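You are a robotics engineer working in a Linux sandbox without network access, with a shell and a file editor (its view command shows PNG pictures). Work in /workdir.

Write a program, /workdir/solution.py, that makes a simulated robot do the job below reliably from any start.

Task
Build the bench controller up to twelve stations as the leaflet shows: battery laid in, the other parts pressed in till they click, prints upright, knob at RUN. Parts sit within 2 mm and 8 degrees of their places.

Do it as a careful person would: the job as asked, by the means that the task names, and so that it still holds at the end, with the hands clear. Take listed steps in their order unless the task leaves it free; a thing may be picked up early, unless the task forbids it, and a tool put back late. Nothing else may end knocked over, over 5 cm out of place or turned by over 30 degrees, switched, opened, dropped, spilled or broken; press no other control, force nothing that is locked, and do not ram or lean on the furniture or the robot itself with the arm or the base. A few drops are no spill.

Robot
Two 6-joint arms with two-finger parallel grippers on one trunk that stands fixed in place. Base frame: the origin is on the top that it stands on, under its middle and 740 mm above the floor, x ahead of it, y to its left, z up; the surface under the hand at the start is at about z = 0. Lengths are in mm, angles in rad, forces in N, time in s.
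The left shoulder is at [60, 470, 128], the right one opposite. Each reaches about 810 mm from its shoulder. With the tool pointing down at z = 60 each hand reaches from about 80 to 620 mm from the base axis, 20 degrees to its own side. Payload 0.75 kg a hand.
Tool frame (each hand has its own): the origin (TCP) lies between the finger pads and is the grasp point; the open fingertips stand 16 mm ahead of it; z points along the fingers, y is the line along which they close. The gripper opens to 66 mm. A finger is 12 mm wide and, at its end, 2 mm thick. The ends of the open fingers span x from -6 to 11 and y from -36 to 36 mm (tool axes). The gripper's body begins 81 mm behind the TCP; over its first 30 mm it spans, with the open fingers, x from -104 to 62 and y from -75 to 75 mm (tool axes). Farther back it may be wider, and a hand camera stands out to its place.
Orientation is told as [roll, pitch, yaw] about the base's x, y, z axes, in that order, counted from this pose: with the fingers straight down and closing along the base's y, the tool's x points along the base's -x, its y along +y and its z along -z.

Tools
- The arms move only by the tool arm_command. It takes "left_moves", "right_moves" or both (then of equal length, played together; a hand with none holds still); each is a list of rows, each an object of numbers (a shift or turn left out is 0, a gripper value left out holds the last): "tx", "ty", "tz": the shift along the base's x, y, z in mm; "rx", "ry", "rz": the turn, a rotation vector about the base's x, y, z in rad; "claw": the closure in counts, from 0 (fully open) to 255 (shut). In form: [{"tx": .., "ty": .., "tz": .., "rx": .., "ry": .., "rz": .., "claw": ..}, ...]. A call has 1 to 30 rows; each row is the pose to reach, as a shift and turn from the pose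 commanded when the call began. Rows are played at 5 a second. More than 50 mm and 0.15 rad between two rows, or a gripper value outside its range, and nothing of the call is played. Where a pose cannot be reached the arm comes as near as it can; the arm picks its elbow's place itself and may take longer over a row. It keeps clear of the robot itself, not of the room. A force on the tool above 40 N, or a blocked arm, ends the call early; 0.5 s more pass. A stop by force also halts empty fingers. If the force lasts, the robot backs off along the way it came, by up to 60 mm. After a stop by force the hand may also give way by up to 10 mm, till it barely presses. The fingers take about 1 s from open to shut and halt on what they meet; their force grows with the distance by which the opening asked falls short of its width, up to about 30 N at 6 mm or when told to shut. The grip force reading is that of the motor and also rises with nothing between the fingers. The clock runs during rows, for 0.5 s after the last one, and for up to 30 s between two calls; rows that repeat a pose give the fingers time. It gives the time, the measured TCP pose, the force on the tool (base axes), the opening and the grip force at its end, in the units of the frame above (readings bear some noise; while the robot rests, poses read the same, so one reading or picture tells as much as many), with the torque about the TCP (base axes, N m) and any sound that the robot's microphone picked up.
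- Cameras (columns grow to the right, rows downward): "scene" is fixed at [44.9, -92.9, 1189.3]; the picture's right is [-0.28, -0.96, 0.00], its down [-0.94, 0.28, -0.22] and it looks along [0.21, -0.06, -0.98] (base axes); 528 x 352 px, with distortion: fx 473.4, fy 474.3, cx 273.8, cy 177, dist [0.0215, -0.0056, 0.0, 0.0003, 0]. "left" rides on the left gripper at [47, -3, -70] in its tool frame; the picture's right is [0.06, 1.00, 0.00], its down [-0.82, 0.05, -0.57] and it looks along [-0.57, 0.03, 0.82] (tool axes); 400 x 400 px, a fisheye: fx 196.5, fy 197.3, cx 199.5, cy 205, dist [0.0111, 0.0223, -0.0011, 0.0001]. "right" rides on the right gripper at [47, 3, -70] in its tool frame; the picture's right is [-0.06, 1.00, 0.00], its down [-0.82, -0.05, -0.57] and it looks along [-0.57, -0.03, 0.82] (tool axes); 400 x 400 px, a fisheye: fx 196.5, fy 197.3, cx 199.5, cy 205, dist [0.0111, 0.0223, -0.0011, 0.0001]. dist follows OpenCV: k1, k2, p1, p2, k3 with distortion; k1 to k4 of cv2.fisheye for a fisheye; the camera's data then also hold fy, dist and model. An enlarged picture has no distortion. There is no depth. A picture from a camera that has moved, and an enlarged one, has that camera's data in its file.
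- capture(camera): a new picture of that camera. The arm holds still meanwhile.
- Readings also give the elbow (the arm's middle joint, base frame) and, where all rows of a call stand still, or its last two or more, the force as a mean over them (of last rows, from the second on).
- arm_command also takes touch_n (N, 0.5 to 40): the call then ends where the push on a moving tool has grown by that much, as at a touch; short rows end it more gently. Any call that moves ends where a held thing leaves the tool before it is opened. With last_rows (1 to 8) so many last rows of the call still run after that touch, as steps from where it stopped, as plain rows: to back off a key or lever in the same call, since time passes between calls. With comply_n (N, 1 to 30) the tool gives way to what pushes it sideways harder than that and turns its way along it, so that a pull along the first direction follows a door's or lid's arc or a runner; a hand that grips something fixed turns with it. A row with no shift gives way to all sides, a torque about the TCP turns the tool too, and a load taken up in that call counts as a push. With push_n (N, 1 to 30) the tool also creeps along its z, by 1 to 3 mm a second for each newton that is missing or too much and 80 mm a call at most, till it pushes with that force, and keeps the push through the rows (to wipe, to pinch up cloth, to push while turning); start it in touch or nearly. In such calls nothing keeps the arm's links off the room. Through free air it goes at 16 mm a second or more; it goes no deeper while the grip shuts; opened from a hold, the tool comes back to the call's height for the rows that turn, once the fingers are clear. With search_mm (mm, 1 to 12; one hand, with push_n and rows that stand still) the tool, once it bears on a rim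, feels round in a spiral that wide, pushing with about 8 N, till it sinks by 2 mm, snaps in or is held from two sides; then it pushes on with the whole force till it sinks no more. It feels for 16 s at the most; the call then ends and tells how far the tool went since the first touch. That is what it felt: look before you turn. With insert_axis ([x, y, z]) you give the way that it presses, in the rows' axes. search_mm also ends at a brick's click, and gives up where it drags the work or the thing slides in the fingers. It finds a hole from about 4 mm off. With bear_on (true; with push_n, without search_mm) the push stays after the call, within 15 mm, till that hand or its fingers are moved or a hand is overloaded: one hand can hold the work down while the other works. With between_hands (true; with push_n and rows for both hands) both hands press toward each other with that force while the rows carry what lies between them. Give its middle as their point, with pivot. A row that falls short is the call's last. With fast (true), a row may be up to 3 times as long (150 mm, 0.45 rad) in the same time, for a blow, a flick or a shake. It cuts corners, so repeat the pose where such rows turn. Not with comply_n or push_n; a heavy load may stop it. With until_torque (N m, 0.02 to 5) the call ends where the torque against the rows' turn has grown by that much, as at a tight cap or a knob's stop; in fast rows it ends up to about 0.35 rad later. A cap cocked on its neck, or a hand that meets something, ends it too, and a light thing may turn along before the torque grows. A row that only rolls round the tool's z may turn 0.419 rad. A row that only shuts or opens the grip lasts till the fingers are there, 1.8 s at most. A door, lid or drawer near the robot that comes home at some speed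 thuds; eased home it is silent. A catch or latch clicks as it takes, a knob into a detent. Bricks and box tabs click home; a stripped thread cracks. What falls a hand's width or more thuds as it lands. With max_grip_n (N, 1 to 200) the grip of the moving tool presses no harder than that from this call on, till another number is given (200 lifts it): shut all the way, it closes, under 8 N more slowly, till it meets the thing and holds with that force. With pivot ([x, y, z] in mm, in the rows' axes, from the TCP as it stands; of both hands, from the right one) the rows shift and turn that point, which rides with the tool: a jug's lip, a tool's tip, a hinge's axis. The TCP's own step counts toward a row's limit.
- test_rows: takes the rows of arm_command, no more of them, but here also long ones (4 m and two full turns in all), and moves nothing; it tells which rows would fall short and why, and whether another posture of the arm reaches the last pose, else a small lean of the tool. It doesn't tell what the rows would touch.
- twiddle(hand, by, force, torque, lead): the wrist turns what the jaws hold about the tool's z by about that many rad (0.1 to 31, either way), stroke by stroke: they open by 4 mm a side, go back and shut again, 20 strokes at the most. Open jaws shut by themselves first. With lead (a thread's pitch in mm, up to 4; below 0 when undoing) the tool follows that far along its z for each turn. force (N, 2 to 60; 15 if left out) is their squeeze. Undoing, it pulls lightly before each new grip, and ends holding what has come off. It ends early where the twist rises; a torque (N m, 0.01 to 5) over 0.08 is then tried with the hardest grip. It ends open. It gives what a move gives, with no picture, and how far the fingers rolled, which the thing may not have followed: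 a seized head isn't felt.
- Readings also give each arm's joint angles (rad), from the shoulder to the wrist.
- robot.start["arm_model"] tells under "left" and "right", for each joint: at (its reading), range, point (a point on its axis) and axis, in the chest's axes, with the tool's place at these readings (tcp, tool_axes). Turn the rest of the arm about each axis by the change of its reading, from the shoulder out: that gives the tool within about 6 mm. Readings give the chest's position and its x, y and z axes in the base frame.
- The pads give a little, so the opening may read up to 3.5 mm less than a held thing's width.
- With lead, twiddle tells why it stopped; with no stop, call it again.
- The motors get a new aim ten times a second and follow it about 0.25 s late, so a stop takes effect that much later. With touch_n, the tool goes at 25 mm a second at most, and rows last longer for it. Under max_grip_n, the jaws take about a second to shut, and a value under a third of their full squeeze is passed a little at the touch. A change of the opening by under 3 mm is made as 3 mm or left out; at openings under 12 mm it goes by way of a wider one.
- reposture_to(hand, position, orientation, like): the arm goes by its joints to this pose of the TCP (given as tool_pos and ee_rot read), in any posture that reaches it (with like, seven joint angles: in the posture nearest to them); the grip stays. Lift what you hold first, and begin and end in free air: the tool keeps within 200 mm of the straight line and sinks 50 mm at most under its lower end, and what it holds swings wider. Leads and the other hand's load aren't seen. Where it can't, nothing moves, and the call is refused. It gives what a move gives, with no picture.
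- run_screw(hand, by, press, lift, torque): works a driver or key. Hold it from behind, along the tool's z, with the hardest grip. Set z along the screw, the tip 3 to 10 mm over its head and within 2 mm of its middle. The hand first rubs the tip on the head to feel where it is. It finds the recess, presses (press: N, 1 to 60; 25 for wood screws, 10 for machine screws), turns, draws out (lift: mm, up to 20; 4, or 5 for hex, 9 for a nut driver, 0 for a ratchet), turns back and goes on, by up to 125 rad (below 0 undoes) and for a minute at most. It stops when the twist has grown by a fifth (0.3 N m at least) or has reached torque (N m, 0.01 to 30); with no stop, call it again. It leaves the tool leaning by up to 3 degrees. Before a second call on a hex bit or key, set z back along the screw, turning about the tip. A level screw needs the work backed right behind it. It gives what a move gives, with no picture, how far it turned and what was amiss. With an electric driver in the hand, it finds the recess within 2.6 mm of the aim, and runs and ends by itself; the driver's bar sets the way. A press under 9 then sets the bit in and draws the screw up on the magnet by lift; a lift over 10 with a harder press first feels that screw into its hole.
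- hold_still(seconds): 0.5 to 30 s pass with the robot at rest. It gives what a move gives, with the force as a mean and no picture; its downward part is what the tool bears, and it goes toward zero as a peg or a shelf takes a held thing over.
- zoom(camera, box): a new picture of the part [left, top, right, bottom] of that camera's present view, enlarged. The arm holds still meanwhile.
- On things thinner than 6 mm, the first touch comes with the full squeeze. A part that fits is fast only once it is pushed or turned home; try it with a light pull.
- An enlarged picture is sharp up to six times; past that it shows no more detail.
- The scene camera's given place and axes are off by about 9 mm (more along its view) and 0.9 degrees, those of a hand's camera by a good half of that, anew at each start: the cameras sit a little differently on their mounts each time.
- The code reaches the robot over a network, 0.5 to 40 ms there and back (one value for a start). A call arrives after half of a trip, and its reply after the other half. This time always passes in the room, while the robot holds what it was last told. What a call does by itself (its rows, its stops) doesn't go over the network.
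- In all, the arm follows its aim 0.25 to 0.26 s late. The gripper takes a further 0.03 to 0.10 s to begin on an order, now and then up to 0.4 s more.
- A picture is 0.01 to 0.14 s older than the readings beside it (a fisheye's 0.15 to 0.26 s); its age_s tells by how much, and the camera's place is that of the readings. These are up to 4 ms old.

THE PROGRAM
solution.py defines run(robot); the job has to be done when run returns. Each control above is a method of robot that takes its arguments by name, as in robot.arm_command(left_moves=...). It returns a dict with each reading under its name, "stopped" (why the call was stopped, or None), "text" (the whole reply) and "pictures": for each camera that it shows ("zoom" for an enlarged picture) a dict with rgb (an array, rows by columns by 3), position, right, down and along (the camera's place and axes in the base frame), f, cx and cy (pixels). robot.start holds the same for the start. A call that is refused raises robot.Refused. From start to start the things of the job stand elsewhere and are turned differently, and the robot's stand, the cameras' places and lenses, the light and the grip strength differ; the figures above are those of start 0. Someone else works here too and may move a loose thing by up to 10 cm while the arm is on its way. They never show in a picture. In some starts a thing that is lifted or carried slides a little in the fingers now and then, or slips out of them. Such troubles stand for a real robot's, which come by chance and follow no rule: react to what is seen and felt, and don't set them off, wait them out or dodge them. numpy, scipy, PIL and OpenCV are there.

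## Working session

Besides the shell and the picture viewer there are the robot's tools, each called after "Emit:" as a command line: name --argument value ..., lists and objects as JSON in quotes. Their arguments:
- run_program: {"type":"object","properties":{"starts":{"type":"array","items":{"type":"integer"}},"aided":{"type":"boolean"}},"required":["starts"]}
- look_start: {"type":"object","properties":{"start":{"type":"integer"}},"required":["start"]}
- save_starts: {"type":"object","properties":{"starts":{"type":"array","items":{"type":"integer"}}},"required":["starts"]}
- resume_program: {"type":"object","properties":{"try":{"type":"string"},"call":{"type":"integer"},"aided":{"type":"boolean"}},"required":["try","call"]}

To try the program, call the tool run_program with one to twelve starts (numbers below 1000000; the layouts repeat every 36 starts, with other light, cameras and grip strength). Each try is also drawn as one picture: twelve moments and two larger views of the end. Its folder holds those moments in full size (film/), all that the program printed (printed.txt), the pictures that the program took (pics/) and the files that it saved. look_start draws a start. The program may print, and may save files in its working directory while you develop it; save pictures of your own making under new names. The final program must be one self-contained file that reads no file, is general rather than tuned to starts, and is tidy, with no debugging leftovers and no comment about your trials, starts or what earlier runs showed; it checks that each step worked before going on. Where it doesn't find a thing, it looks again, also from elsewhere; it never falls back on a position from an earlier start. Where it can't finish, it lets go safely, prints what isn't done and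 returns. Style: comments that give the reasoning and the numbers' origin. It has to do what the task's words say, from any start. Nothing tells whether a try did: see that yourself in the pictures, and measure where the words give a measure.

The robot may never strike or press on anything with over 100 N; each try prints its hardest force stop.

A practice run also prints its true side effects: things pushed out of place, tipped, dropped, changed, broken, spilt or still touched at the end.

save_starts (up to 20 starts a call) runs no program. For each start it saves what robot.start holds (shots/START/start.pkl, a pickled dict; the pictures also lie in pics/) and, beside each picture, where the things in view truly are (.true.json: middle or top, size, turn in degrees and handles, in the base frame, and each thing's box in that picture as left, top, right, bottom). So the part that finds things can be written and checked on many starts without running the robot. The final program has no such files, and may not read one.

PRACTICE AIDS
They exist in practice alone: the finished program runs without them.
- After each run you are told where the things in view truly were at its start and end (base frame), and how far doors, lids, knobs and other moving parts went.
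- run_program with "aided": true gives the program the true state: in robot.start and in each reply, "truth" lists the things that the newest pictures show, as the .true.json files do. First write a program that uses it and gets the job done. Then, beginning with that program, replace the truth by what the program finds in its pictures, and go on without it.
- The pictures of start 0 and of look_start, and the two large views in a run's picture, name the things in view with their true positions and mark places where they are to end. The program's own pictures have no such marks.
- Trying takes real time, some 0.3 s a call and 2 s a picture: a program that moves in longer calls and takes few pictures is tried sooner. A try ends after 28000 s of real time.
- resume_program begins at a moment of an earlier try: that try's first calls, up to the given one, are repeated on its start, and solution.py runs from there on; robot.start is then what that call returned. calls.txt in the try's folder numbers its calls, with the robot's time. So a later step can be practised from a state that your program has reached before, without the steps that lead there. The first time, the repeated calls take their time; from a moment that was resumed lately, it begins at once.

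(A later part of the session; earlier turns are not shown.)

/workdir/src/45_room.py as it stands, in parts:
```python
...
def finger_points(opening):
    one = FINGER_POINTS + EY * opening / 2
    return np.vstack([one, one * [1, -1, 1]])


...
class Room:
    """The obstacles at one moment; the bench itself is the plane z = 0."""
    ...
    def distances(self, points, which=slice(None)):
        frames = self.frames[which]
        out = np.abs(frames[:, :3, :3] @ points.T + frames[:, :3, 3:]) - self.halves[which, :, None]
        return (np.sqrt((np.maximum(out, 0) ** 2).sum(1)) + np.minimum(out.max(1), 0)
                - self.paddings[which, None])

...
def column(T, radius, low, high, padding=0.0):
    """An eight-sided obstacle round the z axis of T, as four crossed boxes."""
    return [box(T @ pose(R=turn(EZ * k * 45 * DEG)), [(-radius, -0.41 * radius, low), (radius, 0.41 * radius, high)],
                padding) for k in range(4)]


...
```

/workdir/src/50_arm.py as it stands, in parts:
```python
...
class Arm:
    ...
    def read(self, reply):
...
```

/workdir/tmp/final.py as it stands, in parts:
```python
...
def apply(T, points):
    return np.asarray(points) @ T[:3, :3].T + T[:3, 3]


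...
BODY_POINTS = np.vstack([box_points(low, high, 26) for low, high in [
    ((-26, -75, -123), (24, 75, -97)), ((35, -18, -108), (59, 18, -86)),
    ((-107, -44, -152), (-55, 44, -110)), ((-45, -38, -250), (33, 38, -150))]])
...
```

```bash
cd /workdir && cp -r src tmp/src_029 && cp tmp/src_025/*.py src/ && diff -r src tmp/src_025; cat dev/ed.py dev/final.sh dev/harness.py dev/e10.py; ls runs | tail -30; cat src/65_scout.py
```

```text
def sub(p, *pairs):
    p = '/workdir/' + p; s = open(p).read()
    for a, b in zip(pairs[::2], pairs[1::2]):
        assert s.count(a) == 1, (p, s.count(a), a[:60])
        s = s.replace(a, b)
    open(p, 'w').write(s)
def cut(p, start, end, new):
    """replace from `start` up to (not including) `end` (None = end of file)"""
    p = '/workdir/' + p; s = open(p).read(); assert s.count(start) == 1, (p, s.count(start), start)
    i = s.index(start); j = s.index(end, i + 1) if end else len(s)
    open(p, 'w').write(s[:i] + new + s[j:])
#!/bin/sh
cd /workdir && cat src/*.py | grep -v -E '^\s*(note|trace)\(' > ${1:-solution.py} && python dev/names.py ${1:-solution.py}
# ---- development harness (not part of the final program) ----
import pickle, time, traceback
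np.set_printoptions(precision=1, suppress=True, linewidth=200)
LOG = []
STATE = dict(n=0, truth={}, clock=0)
def note(what, arm=None, picture=None, fit=None, **more):
    e = dict(what=what, n=STATE['n'], clock=STATE['clock'], **more)
    if arm is not None: e.update(side=arm.side, q=arm.q.copy(), G=arm.gripper(), opening=arm.opening)
    if picture is not None:
        e.update(jpg=cv2.imencode('.jpg', picture.rgb.astype(np.uint8)[..., ::-1], [1, 97])[1], f=picture.f, c=picture.centre, camera=picture.camera, bench=picture.bench)
    if fit is not None:
        e.update(T=fit.T, support=fit.support, count=fit.count)
        if fit.edges is not None: e.update(px=picture.pixels(apply(fit.T, fit.edges.points)).astype('f4'), half=fit.edges.half.astype('f4'), found=fit.found.astype('f4'))
    LOG.append(e)
def trace(*a):
    with open('trace.txt', 'a') as f: print('%4d %6.1f' % (STATE['n'], STATE['clock']), *a, file=f)
def extra(r): return [l for l in r['text'].split('\n') if not l.startswith(('clock', 'left_', 'right_', 'chest', 'left joints', 'right joints', 'stops so far'))]
class Spy:
    def __init__(s, robot): s._r = robot; s.start = robot.start; s.Refused = robot.Refused; s._t(robot.start)
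    def _t(s, r):
        if r.get('truth'): LOG.append(dict(what='truth', n=STATE['n'], truth=r['truth'])); STATE['last_truth'] = r['truth']
    def __getattr__(s, name):
        def call(**kw):
            STATE['n'] += 1
            r = getattr(s._r, name)(**kw); s._t(r)
            if 'clock' in r:
                STATE['clock'] = r['clock']
                LOG.append(dict(what='call', n=STATE['n'], name=name, kw=kw, r={k: v for k, v in r.items() if k not in ('pictures', 'truth')}))
                if extra(r): trace('   >', *extra(r))
            return r
        return call
job = run
def run(robot):
    t = time.process_time()
    try: main(Spy(robot))
    except Exception: print(traceback.format_exc()[-900:]); trace(traceback.format_exc())
    finally:
        pickle.dump(LOG, open('log.pkl', 'wb')); trace('cpu', time.process_time() - t)
def main(robot):
    get_ready, choose = Bench.get_ready, Builder.choose
    def ready(b):
        get_ready(b)
        note('cal', H=b.housing, leaflet=b.leaflet, x=b.calibration.x, arms=[(a.offsets, a.stand, a.mount) for a in b.arms], scene=robot.start['pictures']['scene']['position'])
        trace('calibrated', b.housing[:3, 3], b.leaflet[:2, 3], [round(float(e['support']), 2) for e in LOG if 'support' in e])
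    def spy(B, socket):
        b = B.bench
        note('parts', parts=[(p.kind.name, p.T, p.lead) for p in b.parts], sockets=[p.socket and p.socket.name for p in b.parts])
        if B.scout.missing(): trace('missing', [k.name for k in B.scout.missing()])
        STATE['none'] = STATE.get('none', 0) + (not any(p.kind is socket.kind and not p.socket for p in b.parts))
        if STATE['clock'] > 4500 or STATE['none'] > 2: raise SystemError('too long')
        return choose(B, socket)
    Bench.get_ready, Builder.choose = ready, spy
    job(robot)
023_start53
023_start80
023_start82
023_start86
024_start118
024_start72
024_start73
024_start75
024_start76
024_start89
025_start18
025_start19
025_start20
025_start21
025_start22
025_start23
025_start24
025_start25
025_start26
025_start27
026_start20
026_start27
027_start0
028_start20
029_start125
029_start56
029_start58
029_start84
029_start85
030_start0
# ---------------------------------------------------------------------------------------------
# Finding the loose parts with the hand cameras.
# ---------------------------------------------------------------------------------------------

class Part:
    """A part that has been seen; socket is where it has been fitted, if it has.

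    It is astray while it is known neither to lie flat on the bench at T nor to sit in a socket.
    """

    def __init__(self, kind, T, doubt=12):
        self.kind, self.socket, self.astray = kind, None, False
        self.hull = box_points(kind.shape.corners.min(0), kind.shape.corners.max(0), 12)
        self.put(T, doubt)

    def put(self, T, doubt=12):
        """It has just come to lie within so many mm of there, so earlier pictures no longer count."""
        self.T, self.doubt, self.guesses, self.views, self.lead = T, doubt, [T], [], 0.0

    @property
    def middle(self):
        return apply(self.T, self.kind.shape.middle)

    def same(self, A, B):
        """Whether two poses are one way of lying."""
        shape, columns = self.kind.shape, [2] if self.kind.is_round else [0, 1, 2]
        return (np.linalg.norm(apply(A, shape.middle) - apply(B, shape.middle)) < 5
                and np.abs(A[:3, columns] - B[:3, columns]).max() < 0.3)

    def weigh(self, picture, blockers):
        """Takes the pose that best explains all its pictures; returns the fit in this new one.

        Several ways of lying can look alike from one side; lead is the best one's margin.
        """
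        self.views = self.views[-3:] + [(picture, blockers)]
        found = find_part(picture, self.kind, self.middle * [1, 1, 0], self.doubt, blockers)
        tried, ranking = [], []
        for T in [fit.T for fit in found[:5]] + self.guesses:
            if not any(self.same(T, other) for other in tried):
                tried.append(T)
                fits = [fit_lying(view, self.kind, T, hiding) for view, hiding in self.views]
                ranking.append((sum(map(evidence, fits)), fits[-1]))
        ranking.sort(key=lambda entry: -entry[0])
        score, best = ranking[0]
        self.lead = score - max([s for s, fit in ranking if not self.same(fit.T, best.T)], default=0)
        self.T, self.doubt, self.guesses = best.T, 6, [fit.T for _, fit in ranking[:5]]
        return best


class Scout:
    """Searches the bench for parts and keeps the bench's list of them up to date."""

    KINDS = [COVER, BATTERY, LINK, CAP, FUSE, GREEN_BLOCK, MODULE, KNOB, WHITE_BLOCK]

    def __init__(self, bench):
        self.bench = bench

    def missing(self):
        """The kinds of which fewer are known than the job takes."""
        return [kind for kind in self.KINDS if sum(part.kind is kind for part in self.bench.parts)
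                < sum(socket.kind is kind for socket in JOB)]

    def in_range(self, points):
        """Which points are in reach on the bench, which is 1.4 m wide with the housing in its middle."""
        x, y, _ = apply(inv(self.bench.housing), points).T
        reach = np.min([np.linalg.norm(points - arm.shoulder, axis=1) for arm in self.bench.arms], 0)
        return (np.abs(x) < 650) & (y < 330) & (points[:, 0] > 0) & (reach < 720)

    def arms_for(self, point):
        """The arms, the better placed first; changing arms takes time, so the one at work is favoured."""
        return sorted(self.bench.arms, key=lambda arm: np.linalg.norm(point - arm.shoulder) + 150 * arm.is_parked())

    def survey(self, distance, start, radius=math.inf):
        """Scans the bench around start from that far, till nothing is missing or all of it is seen."""
        bench = self.bench
        cells = level(np.array(list(itertools.product(range(10, 720, 25), range(-825, 826, 25)))), 10)
        cells = cells[self.in_range(cells) & (bench.room().distances(cells).min(0) > 12)
                      & (np.linalg.norm((cells - start)[:, :2], axis=1) < radius)]
        while len(cells) and self.missing():
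            # Next comes the place with the most unseen bench around it, and not far to go.
            around = (np.linalg.norm(cells[:, None] - cells, axis=2) < 0.7 * distance).sum(1)
            start = cells[np.argmax(np.sqrt(around) - np.linalg.norm(cells - start, axis=1) / 90)]
            try:
                nearby = cells[np.linalg.norm(cells - start, axis=1) < 1.5 * distance]
                arm = next((arm for arm in self.arms_for(start) if bench.overlook(arm, start, distance, nearby)), None)
                unseen = self.sweep(arm, cells) if arm else cells
            except Setback as setback:
                print(f'Passing over a view: {setback}.')
                unseen = cells
            cells = unseen if len(unseen) < len(cells) else cells[np.linalg.norm(cells - start, axis=1) > 55]

    def sweep(self, arm, cells):
        """Scans all the cells that show from where the arm is; returns the others."""
        left = arm.sees(arm.q, cells, self.bench.room(), 14)
        unseen, radius = cells[~left], 0.55 * arm.camera()[2, 3]
        while left.any():
            pending = cells[left]
            point = pending[(np.linalg.norm(pending[:, None] - pending, axis=2) < radius).sum(1).argmax()]
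            picture = self.scan(arm, point, radius)
            left &= ~picture.holds(picture.pixels(cells), 16) & (cells != point).any(1)
        return unseen

    def scan(self, arm, point, radius):
        """Takes a wide picture around a point, and a close one of each new spot of a part's colour."""
        picture = arm.look(point, radius)
        plane, count = pose((*point[:2], 10)), round(1.8 * radius)
        view, inside = top_view(picture, plane, (2 * count, 2 * count), 0.5)
        across = np.arange(count) * 2 + 1 - count
        grid = apply(plane, np.dstack([*np.meshgrid(across, across), np.zeros((count, count))]))
        inside[inside] = self.in_range(grid[inside])

        def bare():
            seen = inside.copy()
            seen[inside] = arm.sees(arm.q, grid[inside], self.bench.room(), 5)
            return seen

        seen = bare()
        if seen.sum() > 2000:
            arm.bench_colour = picture.bench = np.percentile(view[seen], 70, axis=0)
        note('scan', arm, picture, point=point, radius=radius)
        for kind in self.KINDS:
            # Any part may have been moved here, but the white one has too many lookalikes to try them all.
            if kind is not WHITE_BLOCK or kind in self.missing():
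                for spot in spots(view, seen, picture.bench, kind):
                    if seen[spot] and self.identify(arm, kind, grid[spot]):
                        seen = bare()
        return picture

    def identify(self, arm, kind, point):
        """Adds the part that lies at this point, if one of that colour does."""
        reach = 8 + 0.25 * kind.shape.radius
        radius = kind.shape.radius + reach
        picture = arm.look(point, radius + 10)
        blockers = self.bench.blockers(arm, picture, point, radius)
        rivals = [Part(k, pose(point * [1, 1, 0]) @ k.rests[0], reach)
                  for k in ([MODULE, KNOB] if kind is MODULE else [kind])]
        fit, part = max(((part.weigh(picture, blockers), part) for part in rivals),
                        key=lambda entry: evidence(entry[0]))
        is_new = shows(fit, part.kind) and self.bench.room().clearance(part.middle * [[1, 1, 1], [1, 1, 0]]) > 3
        note('identify', arm, picture, fit, name=part.kind.name, point=point, ok=is_new, lead=part.lead, ev=evidence(fit))
        if is_new:
            self.bench.parts.append(part)
        return is_new

    def check(self, arm, part):
        """Looks at a known part from where the arm is; False if it doesn't show there."""
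        point, radius = part.middle, part.kind.shape.radius + part.doubt + 2
        picture = arm.look(point, radius + 8)
        candidate = copy.copy(part)
        fit = candidate.weigh(picture, self.bench.blockers(arm, picture, point, radius, part))
        note('check', arm, picture, fit, name=part.kind.name, point=point, ok=shows(fit, part.kind), lead=candidate.lead, ev=evidence(fit))
        if not shows(fit, part.kind):
            return False
        vars(part).update(vars(candidate))
        return True

    def change_sides(self, arm, options, point, cameras):
        """Goes to the viewpoint that shows a point from the side least like these cameras', but not flatly."""
        def merit(q):
            side = unit(arm.camera(q)[:3, 3] - point)
            return (min([np.linalg.norm(side - unit(camera[:3, 3] - point)) for camera in cameras] + [0.9])
                    - 2 * max(0.7 - side[2], 0) - 0.08 * effort(arm.q, q) - arm.reluctance(q))

        self.bench.travel(arm, max(options, key=merit))

    def examine(self, part):
        """Looks at a part from a new side; it is astray if it doesn't show twice."""
        point, cameras, misses = part.middle, [view.camera for view, _ in part.views], 0
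        for arm, distance in itertools.product(self.arms_for(point), (55, 100, 160)):
            options = list(self.bench.viewpoints(arm, point, distance + part.kind.shape.radius, (0, 20, 40), part))
            if options and misses < 2:
                self.change_sides(arm, options, point, cameras)
                if self.check(arm, part):
                    return
                cameras.append(arm.camera())
                misses += 1
        part.astray = True
        raise Setback(f'the {part.kind.name} is not where it was')

    def ring(self, point, radius, count=6, without=None):
        """So many views of the ball around a point, from all round."""
        bench, views = self.bench, []
        aim = np.r_[point[:2], max(point[2], RIM_Z) if bench.is_over_housing(point) else point[2]]
        arm, options = max(((arm, list(bench.viewpoints(arm, aim, 25 + radius, (0, 20, 35)))) for arm in bench.arms),
                           key=lambda entry: min(len(entry[1]), 20) - entry[0].is_parked())
        if len(options) < count:
            raise Setback('the place cannot be seen from enough sides')
        while len(views) < count:
            self.change_sides(arm, options, point, [view.camera for view, _ in views])
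            picture = arm.look(point, radius)
            note('ring', arm, picture, point=point, radius=radius)
            views.append((picture, bench.blockers(arm, picture, point, radius, without)))
        return views

    def rummage(self, kind, point):
        """Adds the part that lies astray within 75 mm of a point, if one of that kind does."""
        room = self.bench.room(hollow=True)
        centre = np.r_[point[:2], 78 if self.bench.is_over_housing(point) else 34]
        volume = Volume(self.ring(centre, 85), kind, room, centre, (75, 75, 34), 2)
        for spot in volume.spots():
            fits = find_tumbled(self.ring(spot, kind.shape.radius + 40), kind, room, spot)
            part = Part(kind, fits[0].T)
            trace('rummage', kind.name, centre, spot, '%.2f' % volume.likely.max(), part.middle, 'ev %.0f' % sum(map(evidence, fits)), sum(shows(fit, kind) for fit in fits)); [note('tumbled', None, fit.edges.picture, fit, name=kind.name) for fit in fits[:1] if fit.edges]
            if sum(shows(fit, kind) for fit in fits) >= 3 and room.clearance(part.middle[None]) > 0:
                part.astray = True
                self.bench.parts.append(part)
                return

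    def search(self, kind, start, radius, distance):
        """Looks for a missing part within a radius of start, on the bench and in and beside the housing."""
        tiles = apply(self.bench.housing, list(itertools.product((-175, -95, 0, 95, 175), (-55, 55), [0])))
        steps = [lambda: self.survey(distance, start, radius), lambda: self.rummage(kind, start)]
        if self.bench.is_over_housing(start):
            steps.reverse()
        steps += [lambda tile=tile: self.rummage(kind, tile)
                  for tile in sorted(tiles, key=lambda tile: math.dist(tile[:2], start[:2]))
                  if math.dist(tile[:2], start[:2]) < radius]
        for look in steps:
            try:
                if kind in self.missing():
                    look()
            except Setback as setback:
                print(f'Passing over a view: {setback}.')
```

```bash
cd /workdir && cat dev/t36.py dev/t16.py dev/calls.py; ls runs/029_start85 | head -20; grep -n "CARRY\|SETBACK" runs/029_start85/printed.txt | head -40
```

```text
import pickle,re,glob
out=pickle.load(open(sorted(glob.glob('/workdir/runs/*/tests.pkl'))[-1],'rb'))
for key in dict.fromkeys(k[:4] for k in out):
    print(key)
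    for x in range(160,19,-20):
        s='%4d: '%x
        for y in range(0,161,20):
            t=out.get((*key,x,y))
            if t is None: s+='     '
            elif 'every' in t: s+='    .'
            else: s+='%4d'%(130-5*(int(re.search(r'row (\d+)',t)[1])-6))+(' ' if 'body' in t else '?')
        print(s)
exec(open('/workdir/dev/ds.py').read())
for spec in sys.argv[1:]:
    run,ns=spec.split(':');L=load(run);b=world(L)
    for n in map(int,ns.split(',')):
        e=[e for e in L if e['what']=='call' and e['n']==n][0];P=([dict(parts=[])]+[p for p in L if p['what']=='parts' and p['n']<=n])[-1]
        b.parts=[Part(KIND[k],T) for k,T,_ in P['parts']]
        s='left' if 'left_moves' in e['kw'] else 'right';A=b.arms[s=='right'];A.read(e['r']);G=A.gripper();room=b.room()
        F=np.array(e['r'][s+'_contact_force']);M=np.array(e['r'][s+'_ft_torque'])*1e3
        print(run,n,'G',G[:3,3].round(),'x',G[:3,0],'F',F,'M',M,'lever(tool)',(np.cross(F,M)/(F@F))@G[:3,:3],'Ftool',F@G[:3,:3],'w',A.opening)
        for name,pts in(('body',BODY_POINTS),('fing',finger_points(A.opening))):
            W=apply(G,pts);d=room.distances(W)
            for i in np.argsort(d.min(1))[:2]:
                j=d[i].argmin();print('   ',name,round(d[i,j],1),'box',room.halves[i].round(),'pt',pts[j].round(),W[j].round())
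            print('    z',W[:,2].min().round(1),pts[W[:,2].argmin()])
        J=A.links(A.q)[1];print('    fore',room.distances(np.linspace(J[2],J[3],20)).min().round())
exec(open('/workdir/dev/ds.py').read())
# usage: calls.py run n0 n1
a=sys.argv;L=load(a[1]);b=world(L)
for e in L:
    if e['what']=='call' and int(a[2])<=e['n']<=int(a[3]):
        r=e['r'];kw=e['kw']
        s='left' if 'left_moves' in kw else 'right' if 'right_moves' in kw else None
        if s is None: print(e['n'],e['name'],r.get('heard') or '');continue
        A=b.arms[s=='right'];A.read(r);G=A.gripper();rows=kw[s+'_moves']
        print(e['n'],s[0],len(rows),'last',np.array([rows[-1][k] for k in('tx','ty','tz')]).round(1),'claw',rows[0].get('claw'),'G',G[:3,3].round(1),'z',G[:3,2],'q',A.q.round(3).tolist(),'F',r[s+'_contact_force'],'w',r[s+'_grip_width'],r.get('heard') or '',(r['stopped'] or '')[:30],'OUT' if 'out of reach' in r['text'] else '')
calls.txt
film
film.png
log.pkl
pics
printed.txt
solution.py
trace.txt
```

```bash
cd /workdir && grep -n "CARRY\|SETBACK\|DONE" runs/029_start85/trace.txt | head -40; cat dev/ds.py; for r in 025_start20 025_start22 029_start56; do echo == $r; cat runs/$r/printed.txt | head -40; done
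```

```text
3: 224  203.0 CARRY bay 1 left w 44 [164.6   0.4  11.1] -> [407.  583.9  11. ] tilts [0, 0] lead 113
8: 245  251.1 CARRY bay 1 left w 6 [ 99.3 124.   11. ] -> [100. 120.   0.] tilts [39, 51] lead 95
13: 262  278.6 CARRY bay 1 left w 6 [ 98.  121.6  16.2] -> [319.7  74.4  46.1] tilts [0, 0] lead 121
25: 288  311.8 DONE bay 1 snap False
27: 289  311.8 CARRY bay 2 left w 44 [238.4 285.7  11.2] -> [113.9 112.   11. ] tilts [0, 0] lead 72
32: 305  351.0 CARRY bay 2 left w 6 [100.  120.3  11.2] -> [100. 120.   0.] tilts [39, 51] lead 102
34: 315  370.1 SETBACK bay 2 the module is not where it was
36: 321  372.6 CARRY bay 2 left w 6 [179.5 121.7  11.1] -> [100. 120.   0.] tilts [39, 51] lead 84
41: 337  399.0 CARRY bay 2 left w 6 [ 99.4 120.2  16.1] -> [319.8  44.4  46.1] tilts [0, 0] lead 130
54: 364  433.1 DONE bay 2 snap False
56: 365  433.1 CARRY bay 3 left w 44 [128.7 350.9  11.1] -> [483.  451.1  11. ] tilts [39, 39] lead 74
61: 380  470.9 CARRY bay 3 left w 6 [353.2 430.8  11. ] -> [100. 120.   0.] tilts [38, 51] lead 59
66: 397  496.1 CARRY bay 3 left w 6 [100.  121.8  16.1] -> [319.8  14.4  46.1] tilts [0, 0] lead 119
79: 425  530.5 DONE bay 3 snap False
81: 425  530.5 CARRY bay 4 left w 6 [474.7 464.9  10.8] -> [100. 120.   0.] tilts [39, 51] lead 55
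86: 442  561.9 CARRY bay 4 left w 6 [100.3 120.8  16.3] -> [319.8 -15.6  46. ] tilts [0, 0] lead 116
99: 469  595.5 DONE bay 4 snap False
101: 469  595.5 CARRY bay 5 left w 6 [414.8 568.4  11. ] -> [130.  75.   0.] tilts [38, 51] lead 48
106: 485  622.5 CARRY bay 5 right w 6 [128.7  76.2  16.1] -> [319.8 -45.6  46. ] tilts [0, 0] lead 129
118: 513  663.8 DONE bay 5 snap False
120: 513  663.8 CARRY bay 6 left w 44 [645.8 398.9  11.2] -> [438.  478.9  11. ] tilts [13, 13] lead 59
125: 533  714.5 CARRY bay 6 left w 6 [430.3 466.1  10.9] -> [130.  75.   0.] tilts [39, 51] lead 46
130: 551  744.8 CARRY bay 6 right w 6 [130.   77.5  16.3] -> [319.8 -75.6  46. ] tilts [0, 0] lead 128
142: 583  788.6 DONE bay 6 snap False
144: 583  788.6 CARRY terminal 1 left w 16 [101.5 -79.6   9.1] -> [272.7  74.4  58.1] tilts [0, 0] lead 32
155: 609  821.2 DONE terminal 1 snap False
157: 610  821.2 CARRY terminal 2 right w 16 [  64.1 -242.5    9.3] -> [272.8  44.4  58.1] tilts [0, 0] lead 64
169: 636  852.9 DONE terminal 2 snap False
171: 637  852.9 CARRY terminal 3 right w 16 [ 193.5 -236.8    9.4] -> [272.8  14.4  58.1] tilts [0, 0] lead 49
185: 666  892.4 DONE terminal 3 snap False
187: 666  892.4 CARRY terminal 4 right w 16 [ 385.4 -171.1    9.4] -> [272.8 -15.6  58.1] tilts [0, 0] lead 67
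198: 692  924.4 DONE terminal 4 snap False
200: 693  924.4 CARRY terminal 5 right w 16 [ 216.2 -398.3    9.2] -> [272.8 -45.6  58.1] tilts [13, 13] lead 51
211: 720  955.2 DONE terminal 5 snap False
213: 723  959.4 CARRY terminal 6 right w 17.0 [511.4 -86.5   8.5] -> [145.   0.   0.] tilts [18, 18] lead 95
218: 743  999.6 CARRY terminal 6 right w 16 [143.   -0.8   9.3] -> [272.8 -75.6  58. ] tilts [0, 0] lead 27
229: 770 1034.0 DONE terminal 6 snap False
231: 771 1034.0 CARRY fuse left w 30 [210.4 359.4   7.9] -> [430. 465.   0.] tilts [39, 51] lead 35
236: 788 1064.4 CARRY fuse left w 30 [429.6 464.3  10.1] -> [319.7 104.4  46.1] tilts [13, 13] lead 39
247: 814 1096.0 DONE fuse snap False
exec(open('/workdir/dev/lib.py').read())
np.set_printoptions(precision=2,suppress=True,linewidth=200)
NAMES={'backup battery':BATTERY,'two-station module':MODULE,'green terminal block':GREEN_BLOCK,'white terminal block':WHITE_BLOCK,'blue fuse carrier':FUSE,'orange sensor link':LINK,'red blanking cap':CAP}
KIND={k.name:k for k in Scout.KINDS}
def world(L):
    c=[e for e in L if e['what']=='cal'][0];m=Mock();m.start['pictures']['scene']['position']=c['scene'];b=Bench(m);b.calibration=Calibration(b.arms,c['H']);b.calibration.housing=c['H'];b.leaflet=c['leaflet']
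    for a,(o,s,mo) in zip(b.arms,c['arms']): a.offsets,a.stand,a.mount=o,s,mo
    return b
def truths(L):
    out=[]
    for e in L:
        if e['what']=='truth':
            for t in e['truth']:
                k=NAMES.get(t['name'])
                if k is None: k=KNOB if 'knob' in t['name'] else COVER if 'cover' in t['name'] else None
                if k and not any(k is o[0] and np.linalg.norm(o[1]-t['centre'])<6 for o in out): out.append((k,np.array(t['centre']),t['yaw']))
    return out
def arm_at(b,e):
    a=b.arms[e['side']=='right'];a.q=e['q'];a.opening=e['opening'];return a
RUNS=['014_start%d'%k for k in (1,3,6,10,11,13,15)]

def labelled(L):
    """true parts in the run's own frame: (kind, middle, T or None)"""
    T=truths(L);P=[(KIND[n],apply(X,KIND[n].shape.middle),X,lead) for n,X,lead in [e for e in L if e['what']=='parts'][0]['parts']]
    pr=np.array([(t[1][:2],p[1][:2]) for p in P for t in T if t[0] is p[0] and t[0] is not BATTERY and np.linalg.norm(t[1]-p[1])<16])
    M=cv2.estimateAffinePartial2D(pr[:,0].astype('f4'),pr[:,1].astype('f4'))[0]
    out=[(k,np.r_[M@np.r_[c[:2],1],c[2]],yaw) for k,c,yaw in T]
    for k,m,X,lead in P:
        if k in(KNOB,COVER,CAP) and lead>25 and not any(o[0] is k and np.linalg.norm(o[1]-m)<12 for o in out): out.append((k,m,rotvec(X)[2]/DEG))
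    return out
== 025_start20
At the bay 2: the module has moved.
At the bay 2: the module is not where it was.
At the terminal 4: the green block has slid in the fingers.
At the terminal 5: stopped in row 16 (right hand): the arm was blocked (arm near the robot's body).
At the terminal 5: the right arm fell short.
At the terminal 5: the right arm fell short.
At the terminal 5: the right arm fell short.
At the terminal 5: the right arm fell short.
At the terminal 5: the right arm fell short.
At the terminal 5: the right arm fell short.
All parts are fitted.
== 025_start22
At the bay 6: the module is not home.
At the fuse: the left arm fell short.
At the fuse: the left arm fell short.
At the fuse: the left arm fell short.
At the fuse: the left arm fell short.
At the fuse: the left arm fell short.
All parts are fitted.
== 029_start56
At the bay 5: the module has slid in the fingers.
At the terminal 5: the right arm fell short.
At the terminal 5: the right arm fell short.
At the terminal 5: the right arm fell short.
At the terminal 5: the right arm fell short.
At the terminal 5: the right arm fell short.
At the terminal 5: the right arm fell short.
At the terminal 5: the right arm fell short.
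At the terminal 5: the right arm fell short.
At the terminal 6: the right arm fell short.
At the terminal 6: the right arm fell short.
At the terminal 6: the right arm fell short.
At the terminal 6: the right arm fell short.
At the terminal 6: the right arm fell short.
All parts are fitted.
```

```bash
cd /workdir && export OMP_NUM_THREADS=1; grep -n "CARRY\|SETBACK\|DONE" runs/029_start85/trace.txt | sed -n 41,60p; sed -n '/CARRY cap/,$p' runs/029_start85/trace.txt | head -12; python dev/t36.py | head -80
```

```text
249: 816 1097.7 CARRY common terminal right w 16 [  69.  -291.6    9.4] -> [145.   0.   0.] tilts [26, 26] lead 55
254: 834 1130.8 CARRY common terminal left w 16 [145.5   0.2   8.9] -> [272.7 104.4  58.1] tilts [0, 0] lead 2
257: 843 1147.6 CARRY common terminal left w 16 [144.5  -0.8   8.7] -> [272.7 104.4  58.1] tilts [0, 0] lead 85
270: 870 1176.0 DONE common terminal snap False
272: 870 1176.0 CARRY sensor link left w 22 [331.8 230.4   9.1] -> [100. 105.   0.] tilts [51, 51] lead 61
277: 887 1206.9 CARRY sensor link left w 16 [ 99.9 107.    9.1] -> [358.7 158.4  68.1] tilts [0, 0] lead 48
289: 912 1236.4 DONE sensor link snap False
291: 912 1236.4 CARRY battery left w 26 [435.2 305.1   8.6] -> [422.2 158.5  68.1] tilts [0, 0] lead 60
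301: 945 1281.5 DONE battery  False
303: 945 1281.5 CARRY cap 1 left w 24 [456.8 232.5   7.8] -> [311.7 158.4  68.1] tilts [13, 13] lead 40
307: 956 1295.7 SETBACK cap 1 no clear way for the left arm
308: 959 1300.8 SETBACK cap 1 no clear way for the left arm
309: 960 1302.5 SETBACK cap 1 no clear way for the left arm
310: 961 1304.3 SETBACK cap 1 no clear way for the left arm
311: 962 1306.1 SETBACK cap 1 no clear way for the left arm
312: 963 1307.9 SETBACK cap 1 no clear way for the left arm
313: 964 1309.7 SETBACK cap 1 no clear way for the left arm
314: 965 1311.5 SETBACK cap 1 no clear way for the left arm
315: 966 1313.2 SETBACK cap 1 no clear way for the left arm
316: 967 1315.0 SETBACK cap 1 no clear way for the left arm
 945 1281.5 CARRY cap 1 left w 24 [456.8 232.5   7.8] -> [311.7 158.4  68.1] tilts [13, 13] lead 40
 951 1290.4 pre 0.83 [-0.   0.1  0.   0.1  0.   0. ] miss [-0.6  1.9 20. ] 42.0
 953 1292.9 shut 22.1 30.0 [ 0.1 -0.  -0.6]
 955 1293.9 learn 0.81 [-0.5  0.1 -0.4  0.  -0.   0. ]
 956 1295.7 SETBACK cap 1 no clear way for the left arm
 959 1300.8 SETBACK cap 1 no clear way for the left arm
 960 1302.5 SETBACK cap 1 no clear way for the left arm
 961 1304.3 SETBACK cap 1 no clear way for the left arm
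 962 1306.1 SETBACK cap 1 no clear way for the left arm
 963 1307.9 SETBACK cap 1 no clear way for the left arm
 964 1309.7 SETBACK cap 1 no clear way for the left arm
 965 1311.5 SETBACK cap 1 no clear way for the left arm
(66, None, 0, 0)
 160:     .    .    .    .    .    .    .    .    .
 140:     .    .    .    .    .    .    .    .    .
 120:   60   60   25     .    .    .    .    .    .
 100:   80   80   80   75   20     .    .    .    .
  80:   80   80   80   80   80   25     .    .    .
  60:                  85   80   80     .    .    .
  40:                       85   85   20     .    .
  20:                       85   85   40     .    .
(66, None, 25, 0)
 160:     .    .    .    .    .    .    .    .    .
 140:     .    .    .    .    .    .    .    .    .
 120:     .    .    .    .    .    .    .    .    .
 100:   85   85   80     .    .    .    .    .    .
  80:   85   85   85   85   80     .    .    .    .
  60:                  85   85   80     .    .    .
  40:                       90   80     .    .    .
  20:                       90   85     .    .    .
(66, 24, 25, 0)
 160:     .    .    .    .    .    .    .    .    .
 140:     .    .    .    .    .    .    .    .    .
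 120:     .    .    .    .    .    .    .    .    .
 100:   85   85   80     .    .    .    .    .    .
  80:   85   85   85   85   80     .    .    .    .
  60:                  85   85   80     .    .    .
  40:                       90   80     .    .    .
  20:                       90   85     .    .    .
(24, None, 25, 0)
 160:     .    .    .    .    .    .    .    .    .
 140:     .    .    .    .    .    .    .    .    .
 120:     .    .    .    .    .    .    .    .    .
 100:   85   85   85   80     .    .    .    .    .
  80:   85   85   85   85   80     .    .    .    .
  60:                  85   85   80     .    .    .
  40:                       85   80     .    .    .
  20:                       90   85     .    .    .
(24, None, 25, 90)
 160:     .    .    .    .    .    .    .    .    .
 140:     .    .    .    .    .    .    .    .    .
 120:   75   75   75     .    .    .    .    .    .
 100:   75   85   75   75   75     .    .    .    .
  80:   90   85   85   85   75   75     .    .    .
  60:                  85   85   75     .    .    .
  40:                       85   80     .    .    .
  20:                       90   80     .    .    .
(24, None, 10, 0)
 160:     .    .    .    .    .    .    .    .    .
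 140:     .    .    .    .    .    .    .    .    .
 120:   20   75   20     .    .    .    .    .    .
 100:   85   85   85   80   15     .    .    .    .
  80:   85   85   85   85   80     .    .    .    .
  60:                  85   80   80     .    .    .
  40:                       85   80     .    .    .
  20:                       85   85     .    .    .
```

```bash
cd /workdir && export OMP_NUM_THREADS=1; cat dev/t32.py dev/t35.py; sed -n '/CARRY terminal 5/,/DONE terminal 5/p' runs/029_start56/trace.txt | cut -c1-260 | head -60
```

```text
exec(open('/workdir/dev/ds.py').read())
import re
bad=[];good=[]
for r in sorted(glob.glob('/workdir/runs/01[4-9]_*')+glob.glob('/workdir/runs/02*')):
    try: L=load(r.split('/')[-1]);b=world(L)
    except Exception as ex: continue
    for e in L:
        if e['what']!='call' or e['name']!='arm_command':continue
        s='left' if 'left_moves' in e['kw'] else 'right'
        A=b.arms[s=='right'];A.read(e['r'])
        T,j,_=A.links(A.q);G=pose(-A.shoulder*[1,1,0])@T@TCP_TO_GRIPPER
        if "robot's body" in e['r']['text']:
            m=re.findall(r'short by ([\d.]+) mm',e['r']['text'])
            bad.append((r[-11:],e['n'],A.q.copy(),G,A.opening,m))
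        elif 'out of reach' not in e['r']['text'] and math.hypot(*G[:2,3])<330: good.append((r[-11:],e['n'],A.q.copy(),G,A.opening))
pickle.dump((bad,good),open('/workdir/tmp/body.pkl','wb'))
for n,k,q,G,o,m in bad:
    P=apply(G,BODY_POINTS);rad=np.hypot(*P[:,:2].T);i=rad.argmin()
    print(n,k,q,'tip r %.0f z %.0f'%(math.hypot(*G[:2,3]),G[2,3]),'body r %.0f z %.0f'%(rad[i],P[i,2]),BODY_POINTS[i].round(),m)
print(len(good))
exec(open('/workdir/dev/ds.py').read())
import collections,re
out=pickle.load(open('/workdir/runs/027_start0/tests.pkl','rb'))
print(collections.Counter(re.sub(r'[-\d.]+','#',t)[:95] for q,t in out).most_common(6))
print([t for q,t in out if 'rows' in t][:3])
b=Bench(Mock());a=b.arms[0];room=b.room()
lab=np.array(["robot's body" in t for q,t in out])
hand=np.vstack([BODY_POINTS,finger_points(66)])
body=np.array([b.leeway(a,q,room,BODY_POINTS) for q,t in out]);fing=np.array([room.clearance(apply(a.gripper(q),finger_points(40))) for q,t in out])
ok=(body>4)&(fing>0)
print('model ok',ok.sum(),'of which refused',(ok&lab).sum(),'; model bad',(~ok).sum(),'of which fine',(~ok&~lab).sum())
foot=pose(a.shoulder*[1,1,0])
for r in(85,95,103):
  for h in(60,75,90):
    R=Room(column(foot,r,0,h))
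    for o in(40,66):
      d=np.array([R.distances(apply(a.gripper(q),np.vstack([BODY_POINTS,finger_points(o)]))).min() for q,t in out])
      t=d[ok&lab].max();print(r,h,o,'thr %.0f'%t,'lost good',(ok&~lab&(d<=t)).sum(),np.sort(d[ok&lab])[-4:])
 815  999.2 CARRY terminal 5 right w 16 [ 164.9 -548.4    9.4] -> [ 272.8 -144.7   58. ] tilts [26, 26] lead 60
 816 1003.3    > right hand out of reach, approached as far as the arm can: row 17 (row 17: the arm would meet the robot's body; short by 15.0 mm and 0.017 rad)
 816 1003.3 SETBACK terminal 5 the right arm fell short
 817 1005.1 missing ['white block']
 821 1005.1 plan cost 5.4 of 5.4 0
 821 1005.1 CARRY terminal 5 right w 16 [ 164.9 -548.4    9.4] -> [160. -90.   0.] tilts [39, 39] lead 60
 822 1008.6    > right hand out of reach, approached as far as the arm can: row 2 (row 2: the arm would meet the robot's body; short by 18.0 mm and 0.052 rad)
 822 1008.6 SETBACK terminal 5 the right arm fell short
 822 1008.6 missing ['white block']
 826 1008.6 plan cost 6.0 of 6.0 0
 826 1008.6 CARRY terminal 5 right w 20 [ 164.9 -548.4    9.4] -> [160. -90.   0.] tilts [38, 39] lead 60
 827 1014.7    > right hand out of reach, approached as far as the arm can: row 15 (row 15: the arm would meet the robot's body; short by 8.0 mm and 0.175 rad)
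 827 1014.7 SETBACK terminal 5 the right arm fell short
 828 1016.4 missing ['white block']
 832 1016.4 plan cost 7.0 of 7.0 0
 832 1016.4 CARRY terminal 5 right w 20 [ 164.9 -548.4    9.4] -> [160. -90.   0.] tilts [26, 26] lead 60
 833 1019.9    > right hand out of reach, approached as far as the arm can: row 2 (row 2: the arm would meet the robot's body; short by 14.0 mm and 0.052 rad)
 833 1019.9 SETBACK terminal 5 the right arm fell short
 834 1021.7 missing ['white block']
 838 1021.7 plan cost 16.5 of 16.5 0
 838 1021.7 CARRY terminal 5 right w 16 [ 164.9 -548.4    9.4] -> [160. -90.   0.] tilts [39, 39] lead 60
 839 1026.5    > right hand out of reach, approached as far as the arm can: row 9 (row 9: the arm would meet the robot's body; short by 8.0 mm and 0.157 rad)
 839 1026.5 SETBACK terminal 5 the right arm fell short
 840 1028.3 missing ['white block']
 843 1028.3 plan cost 16.9 of 16.9 0
 843 1028.3 CARRY terminal 5 right w 20 [ 164.9 -548.4    9.4] -> [160. -90.   0.] tilts [38, 39] lead 60
 844 1032.6    > right hand out of reach, approached as far as the arm can: row 6 (row 6: the arm would meet the robot's body; short by 6.0 mm and 0.087 rad)
 844 1032.6 SETBACK terminal 5 the right arm fell short
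 844 1032.6 missing ['white block']
 846 1032.6 plan cost 24.9 of 24.9 0
 846 1032.6 CARRY terminal 5 right w 16 [ 164.9 -548.4    9.4] -> [ 272.8 -144.7   58. ] tilts [26, 26] lead 60
 847 1037.4    > right hand out of reach, approached as far as the arm can: row 9 (row 9: the arm would meet the robot's body; short by 2.0 mm and 0.07 rad)
 847 1037.4 SETBACK terminal 5 the right arm fell short
 848 1039.2 missing ['white block']
 849 1039.2 plan cost 26.1 of 26.1 0
 849 1039.2 CARRY terminal 5 right w 20 [ 164.9 -548.4    9.4] -> [160. -90.   0.] tilts [26, 26] lead 60
 850 1051.3    > right hand out of reach, approached as far as the arm can: row 7 (row 7: the arm would meet the robot's body; short by 4.0 mm and 0.07 rad)
 850 1051.3 SETBACK terminal 5 the right arm fell short
 850 1051.3 missing ['white block']
 850 1051.3 plan cost 2.1 of 2.1 0
 850 1051.3 CARRY terminal 5 right w 16 [ 558.5 -295.7    9.5] -> [ 272.8 -144.7   58. ] tilts [13, 13] lead 46
 856 1058.9 pre 0.70 [ 0.4 -0.  -0.1 -0.   0.1  1. ] miss [-3.4 -3.  17.2] 33.8
 858 1061.6 shut 14.8 33.2 [-0.9  0.   0.1]
 860 1062.6 learn 0.73 [ 0.3  0.1 -0.1  0.2  0.  -1.1]
 865 1070.1 held 1.00 shift 0.00
 866 1070.1 socket 0.78 76 [ 0.  -0.1  0.1  0.  -0.  -0. ]
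 868 1072.3 near [ 0.3 -0.4 10.1 -0.1 -0.1  0. ]
 869 1073.8 press 0 [ 0.8  0.9  3.1  0.4 -0.1 -0.1] [-1.6, -2.2, 12.7]
 870 1074.5 press 6 [ 0.8  0.8  3.   0.4 -0.2 -0.4] [0.3, -0.5, 15.0]
 871 1076.9    > heard: snap
 871 1076.9 press 12 [-0.  -0.2 -1.1  0.   0.2 -0.2] [1.4, 3.8, 10.8]
 874 1080.3 DONE terminal 5 snap False
```

```bash
cd /workdir && export OMP_NUM_THREADS=1; cat > dev/t37.py <<'E'
exec(open('/workdir/dev/ds.py').read())
exec(open('/workdir/dev/t32.py').read().split('for n,k,q,G,o,m in bad')[0].replace("02*')","02*')+glob.glob('/workdir/runs/03*')"))
for h in (70,80):
  R=Room(column(np.eye(4),103,0,h)); R2=Room(column(np.eye(4),70,0,165,24))
  print('h',h)
  for n,k,q,G,o,m in bad:
    f=R.distances(apply(G,finger_points(o))).min();bd=R.distances(apply(G,BODY_POINTS)).min()
    if h==80: print(n,k,'tip r %.0f z %.0f'%(math.hypot(*G[:2,3]),G[2,3]),'fing %.0f body %.0f'%(f,bd),'motor %.0f %.0f'%(R2.distances(apply(G,finger_points(o))).min(),R2.distances(apply(G,BODY_POINTS)).min()),m)
  g=np.array([(R.distances(apply(G,finger_points(o))).min(),R.distances(apply(G,BODY_POINTS)).min()) for n,k,q,G,o in good])
  print(np.sort(g[:,0])[:30].round(),np.sort(g[:,1])[:30].round())
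E
python dev/t37.py
```

```text
h 70
[ 5.  5.  8.  8.  8.  9.  9.  9.  9.  9.  9.  9.  9.  9. 10. 10. 10. 10. 10. 10. 10. 11. 11. 11. 11. 12. 12. 12. 12. 12.] [-4. -4. -2. -2. -2. -1. -1. -1. -1. -1. -0.  1.  1.  2.  2.  2.  3.  3.  3.  4.  4.  4.  4.  5.  5.  6.  8.  9.  9. 10.]
h 80
014_start10 547 tip r 113 z 57 fing 4 body 52 motor 15 2 ['5.0']
014_start15 509 tip r 139 z 58 fing 10 body 50 motor 2 4 ['3.0']
014_start16 156 tip r 367 z 176 fing 256 body 315 motor 242 277 ['29.0']
014_start16 285 tip r 370 z 197 fing 266 body 288 motor 238 243 ['10.0']
014_start16 286 tip r 373 z 220 fing 282 body 303 motor 250 259 ['6.0']
014_start16 287 tip r 377 z 236 fing 296 body 316 motor 262 273 ['24.0']
014_start16 288 tip r 378 z 248 fing 306 body 326 motor 271 282 ['28.0']
014_start16 289 tip r 378 z 248 fing 306 body 326 motor 271 282 ['37.0']
015_start16 651 tip r 151 z 26 fing 2 body 33 motor -0 -12 ['6.0']
015_start16 657 tip r 151 z 40 fing 7 body 46 motor -1 -14 ['4.0']
016_start12 841 tip r 225 z 15 fing 27 body 11 motor 36 8 ['5.0']
016_start12 849 tip r 225 z 15 fing 27 body 11 motor 36 8 ['4.0']
016_start12 857 tip r 225 z 15 fing 26 body 10 motor 35 7 ['4.0']
016_start12 865 tip r 224 z 16 fing 26 body 10 motor 35 7 ['4.0']
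016_start12 873 tip r 224 z 16 fing 26 body 10 motor 35 7 ['4.0']
016_start14 768 tip r 123 z 82 fing 13 body 96 motor 22 14 ['7.0']
018_start48 837 tip r 220 z 20 fing 21 body 5 motor 30 3 ['4.0']
018_start48 857 tip r 220 z 19 fing 21 body 5 motor 30 3 ['3.0']
019_start17 770 tip r 167 z 37 fing 15 body 17 motor 17 7 ['7.0']
019_start17 779 tip r 167 z 28 fing 12 body 12 motor 14 3 ['6.0']
019_start17 791 tip r 167 z 40 fing 15 body 17 motor 17 6 ['9.0']
019_start17 799 tip r 167 z 27 fing 11 body 12 motor 14 3 ['6.0']
019_start17 811 tip r 167 z 40 fing 15 body 16 motor 17 6 ['9.0']
021_start48 726 tip r 220 z 18 fing 22 body 6 motor 31 3 ['7.0']
021_start48 740 tip r 220 z 20 fing 22 body 6 motor 31 3 ['5.0']
021_start49 349 tip r 140 z 82 fing 13 body 91 motor 22 39 ['15.0']
021_start49 351 tip r 139 z 82 fing 11 body 91 motor 20 26 ['13.0']
021_start49 353 tip r 140 z 66 fing 12 body 77 motor 21 37 ['5.0']
022_start50 239 tip r 138 z 87 fing 16 body 90 motor 23 32 ['10.0']
023_start53 738 tip r 166 z 40 fing 15 body 16 motor 17 6 ['9.0']
023_start53 746 tip r 168 z 28 fing 12 body 12 motor 15 3 ['6.0']
023_start53 758 tip r 167 z 40 fing 15 body 16 motor 17 6 ['3.0']
023_start53 766 tip r 168 z 27 fing 13 body 13 motor 16 5 ['6.0']
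023_start53 778 tip r 168 z 37 fing 16 body 17 motor 18 7 ['7.0']
024_start89 755 tip r 168 z 30 fing 12 body 13 motor 14 3 ['7.0']
024_start89 767 tip r 168 z 37 fing 15 body 18 motor 17 7 ['9.0']
024_start89 772 tip r 168 z 38 fing 16 body 17 motor 18 7 ['9.0']
024_start89 781 tip r 166 z 27 fing 11 body 11 motor 13 2 ['6.0']
024_start89 793 tip r 168 z 38 fing 15 body 17 motor 17 6 ['8.0']
026_start20 824 tip r 131 z 82 fing 10 body 97 motor 16 18 ['15.0']
026_start20 826 tip r 131 z 86 fing 13 body 101 motor 18 29 ['24.0']
29_start125 911 tip r 167 z 30 fing 12 body 13 motor 15 3 ['7.0']
29_start125 927 tip r 168 z 37 fing 15 body 17 motor 17 7 ['8.0']
29_start125 934 tip r 167 z 37 fing 15 body 18 motor 17 7 ['7.0']
29_start125 945 tip r 168 z 29 fing 13 body 13 motor 15 4 ['7.0']
29_start125 961 tip r 168 z 37 fing 16 body 18 motor 18 7 ['7.0']
029_start56 816 tip r 130 z 84 fing 10 body 99 motor 16 18 ['15.0']
029_start56 822 tip r 132 z 85 fing 13 body 100 motor 20 30 ['18.0']
029_start56 827 tip r 128 z 87 fing 13 body 94 motor 18 34 ['8.0']
029_start56 833 tip r 134 z 85 fing 14 body 90 motor 20 22 ['14.0']
029_start56 839 tip r 124 z 83 fing 10 body 98 motor 19 27 ['8.0']
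029_start56 844 tip r 128 z 84 fing 14 body 99 motor 21 34 ['6.0']
029_start56 847 tip r 124 z 83 fing 8 body 98 motor 15 16 ['2.0']
029_start56 850 tip r 128 z 85 fing 15 body 100 motor 22 18 ['4.0']
029_start56 918 tip r 133 z 79 fing 14 body 99 motor 22 28 ['15.0']
029_start56 962 tip r 148 z 63 fing 26 body 86 motor 35 43 ['2.0']
029_start56 1007 tip r 135 z 65 fing 15 body 86 motor 24 24 ['1.0']
029_start56 1051 tip r 147 z 60 fing 22 body 99 motor 33 53 ['3.0']
029_start56 1095 tip r 133 z 66 fing 13 body 80 motor 20 4 ['3.0']
029_start58 949 tip r 127 z 83 fing 8 body 89 motor 14 24 ['12.0']
029_start58 952 tip r 129 z 85 fing 11 body 92 motor 16 28 ['24.0']
029_start58 958 tip r 132 z 55 fing 11 body 66 motor 20 23 ['5.0']
029_start58 961 tip r 130 z 72 fing 8 body 79 motor 17 23 ['14.0']
029_start58 1006 tip r 129 z 56 fing 14 body 75 motor 23 26 ['4.0']
029_start84 756 tip r 219 z 21 fing 21 body 5 motor 30 2 ['4.0']
029_start84 772 tip r 220 z 20 fing 22 body 6 motor 31 3 ['3.0']
[ 5.  5.  7.  7.  7.  8.  8.  8.  8.  8.  8.  9.  9.  9.  9.  9.  9.  9. 10. 10. 10. 10. 10. 10. 11. 11. 11. 11. 11. 11.] [-4. -4. -2. -2. -2. -1. -1. -1. -1. -1. -1.  1.  1.  2.  2.  2.  2.  3.  3.  3.  4.  4.  4.  4.  5.  5.  5.  6.  6.  6.]
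```

```bash
cd /workdir && export OMP_NUM_THREADS=1; grep -n "Room(\|fixture_boxes\|\.hides(\|room\.\(distances\|clearance\|frames\|halves\)" src/*.py | cut -c1-170
```

```text
src/10_shapes.py:112:            shown &= ~solid.hides(points, eye)
src/10_shapes.py:114:            shown &= ~solid.hides(points, eye) | (self.owner[k] == i)
src/30_vision.py:68:            keep &= ~solid.hides(apply(back @ T, points), apply(back, picture.camera[:3, 3]), 0.5)
src/36_tumbled.py:46:            room.distances(layer.reshape(-1, 3)).min(0).reshape(layer.shape[:2]) for layer in self.points])
src/45_room.py:69:def fixture_boxes(shoulders):
src/50_arm.py:257:            seen[seen] = ~solid.hides(apply(inv(self.gripper(q)), points[seen]), self.mount[:3, 3], margin / 3)
src/50_arm.py:258:        seen[seen] = ~room.hides(points[seen], camera[:3, 3], margin * 0.7)
src/60_bench.py:39:        boxes = fixture_boxes([apply(arm.stand, arm.shoulder) for arm in self.arms])
src/60_bench.py:42:        return Room(boxes + [box(place, solid.corners) for solid, place in self.part_solids(without)])
src/60_bench.py:51:                if solid.hides(apply(inv(place), [point]), apply(inv(place), picture.camera[:3, 3]), radius)[0]]
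src/60_bench.py:57:        forearm = room.distances(np.linspace(joints[2], joints[3], 8)).min() - 35
src/60_bench.py:58:        return min(room.clearance(points), points[:, 2].min(), forearm)
src/60_bench.py:132:                    and not room.hides([point + unit(eye - point) * 22], eye, grow=6)[0]):
src/65_scout.py:204:            if sum(shows(fit, kind) for fit in fits) >= 3 and room.clearance(part.middle[None]) > 0:
src/70_plan.py:105:                   self.room.clearance(apply(raised(G, HOVER), BODY_POINTS)))
src/70_plan.py:122:        free = self.room.distances(cells).min(0) - self.part.kind.shape.radius
src/70_plan.py:186:        free, radius = self.room.distances(cells).min(0), self.part.kind.shape.radius
src/70_plan.py:202:        best_merit, best, tightest = -math.inf, None, min(self.room.clearance(hull), 4) - 1
src/70_plan.py:205:            shifts = itertools.takewhile(lambda shift: self.room.clearance(hull + shift) > tightest,
src/80_build.py:90:        return self.bench.room(part).hides(points, arm.camera()[:3, 3]).mean() < 0.4
```

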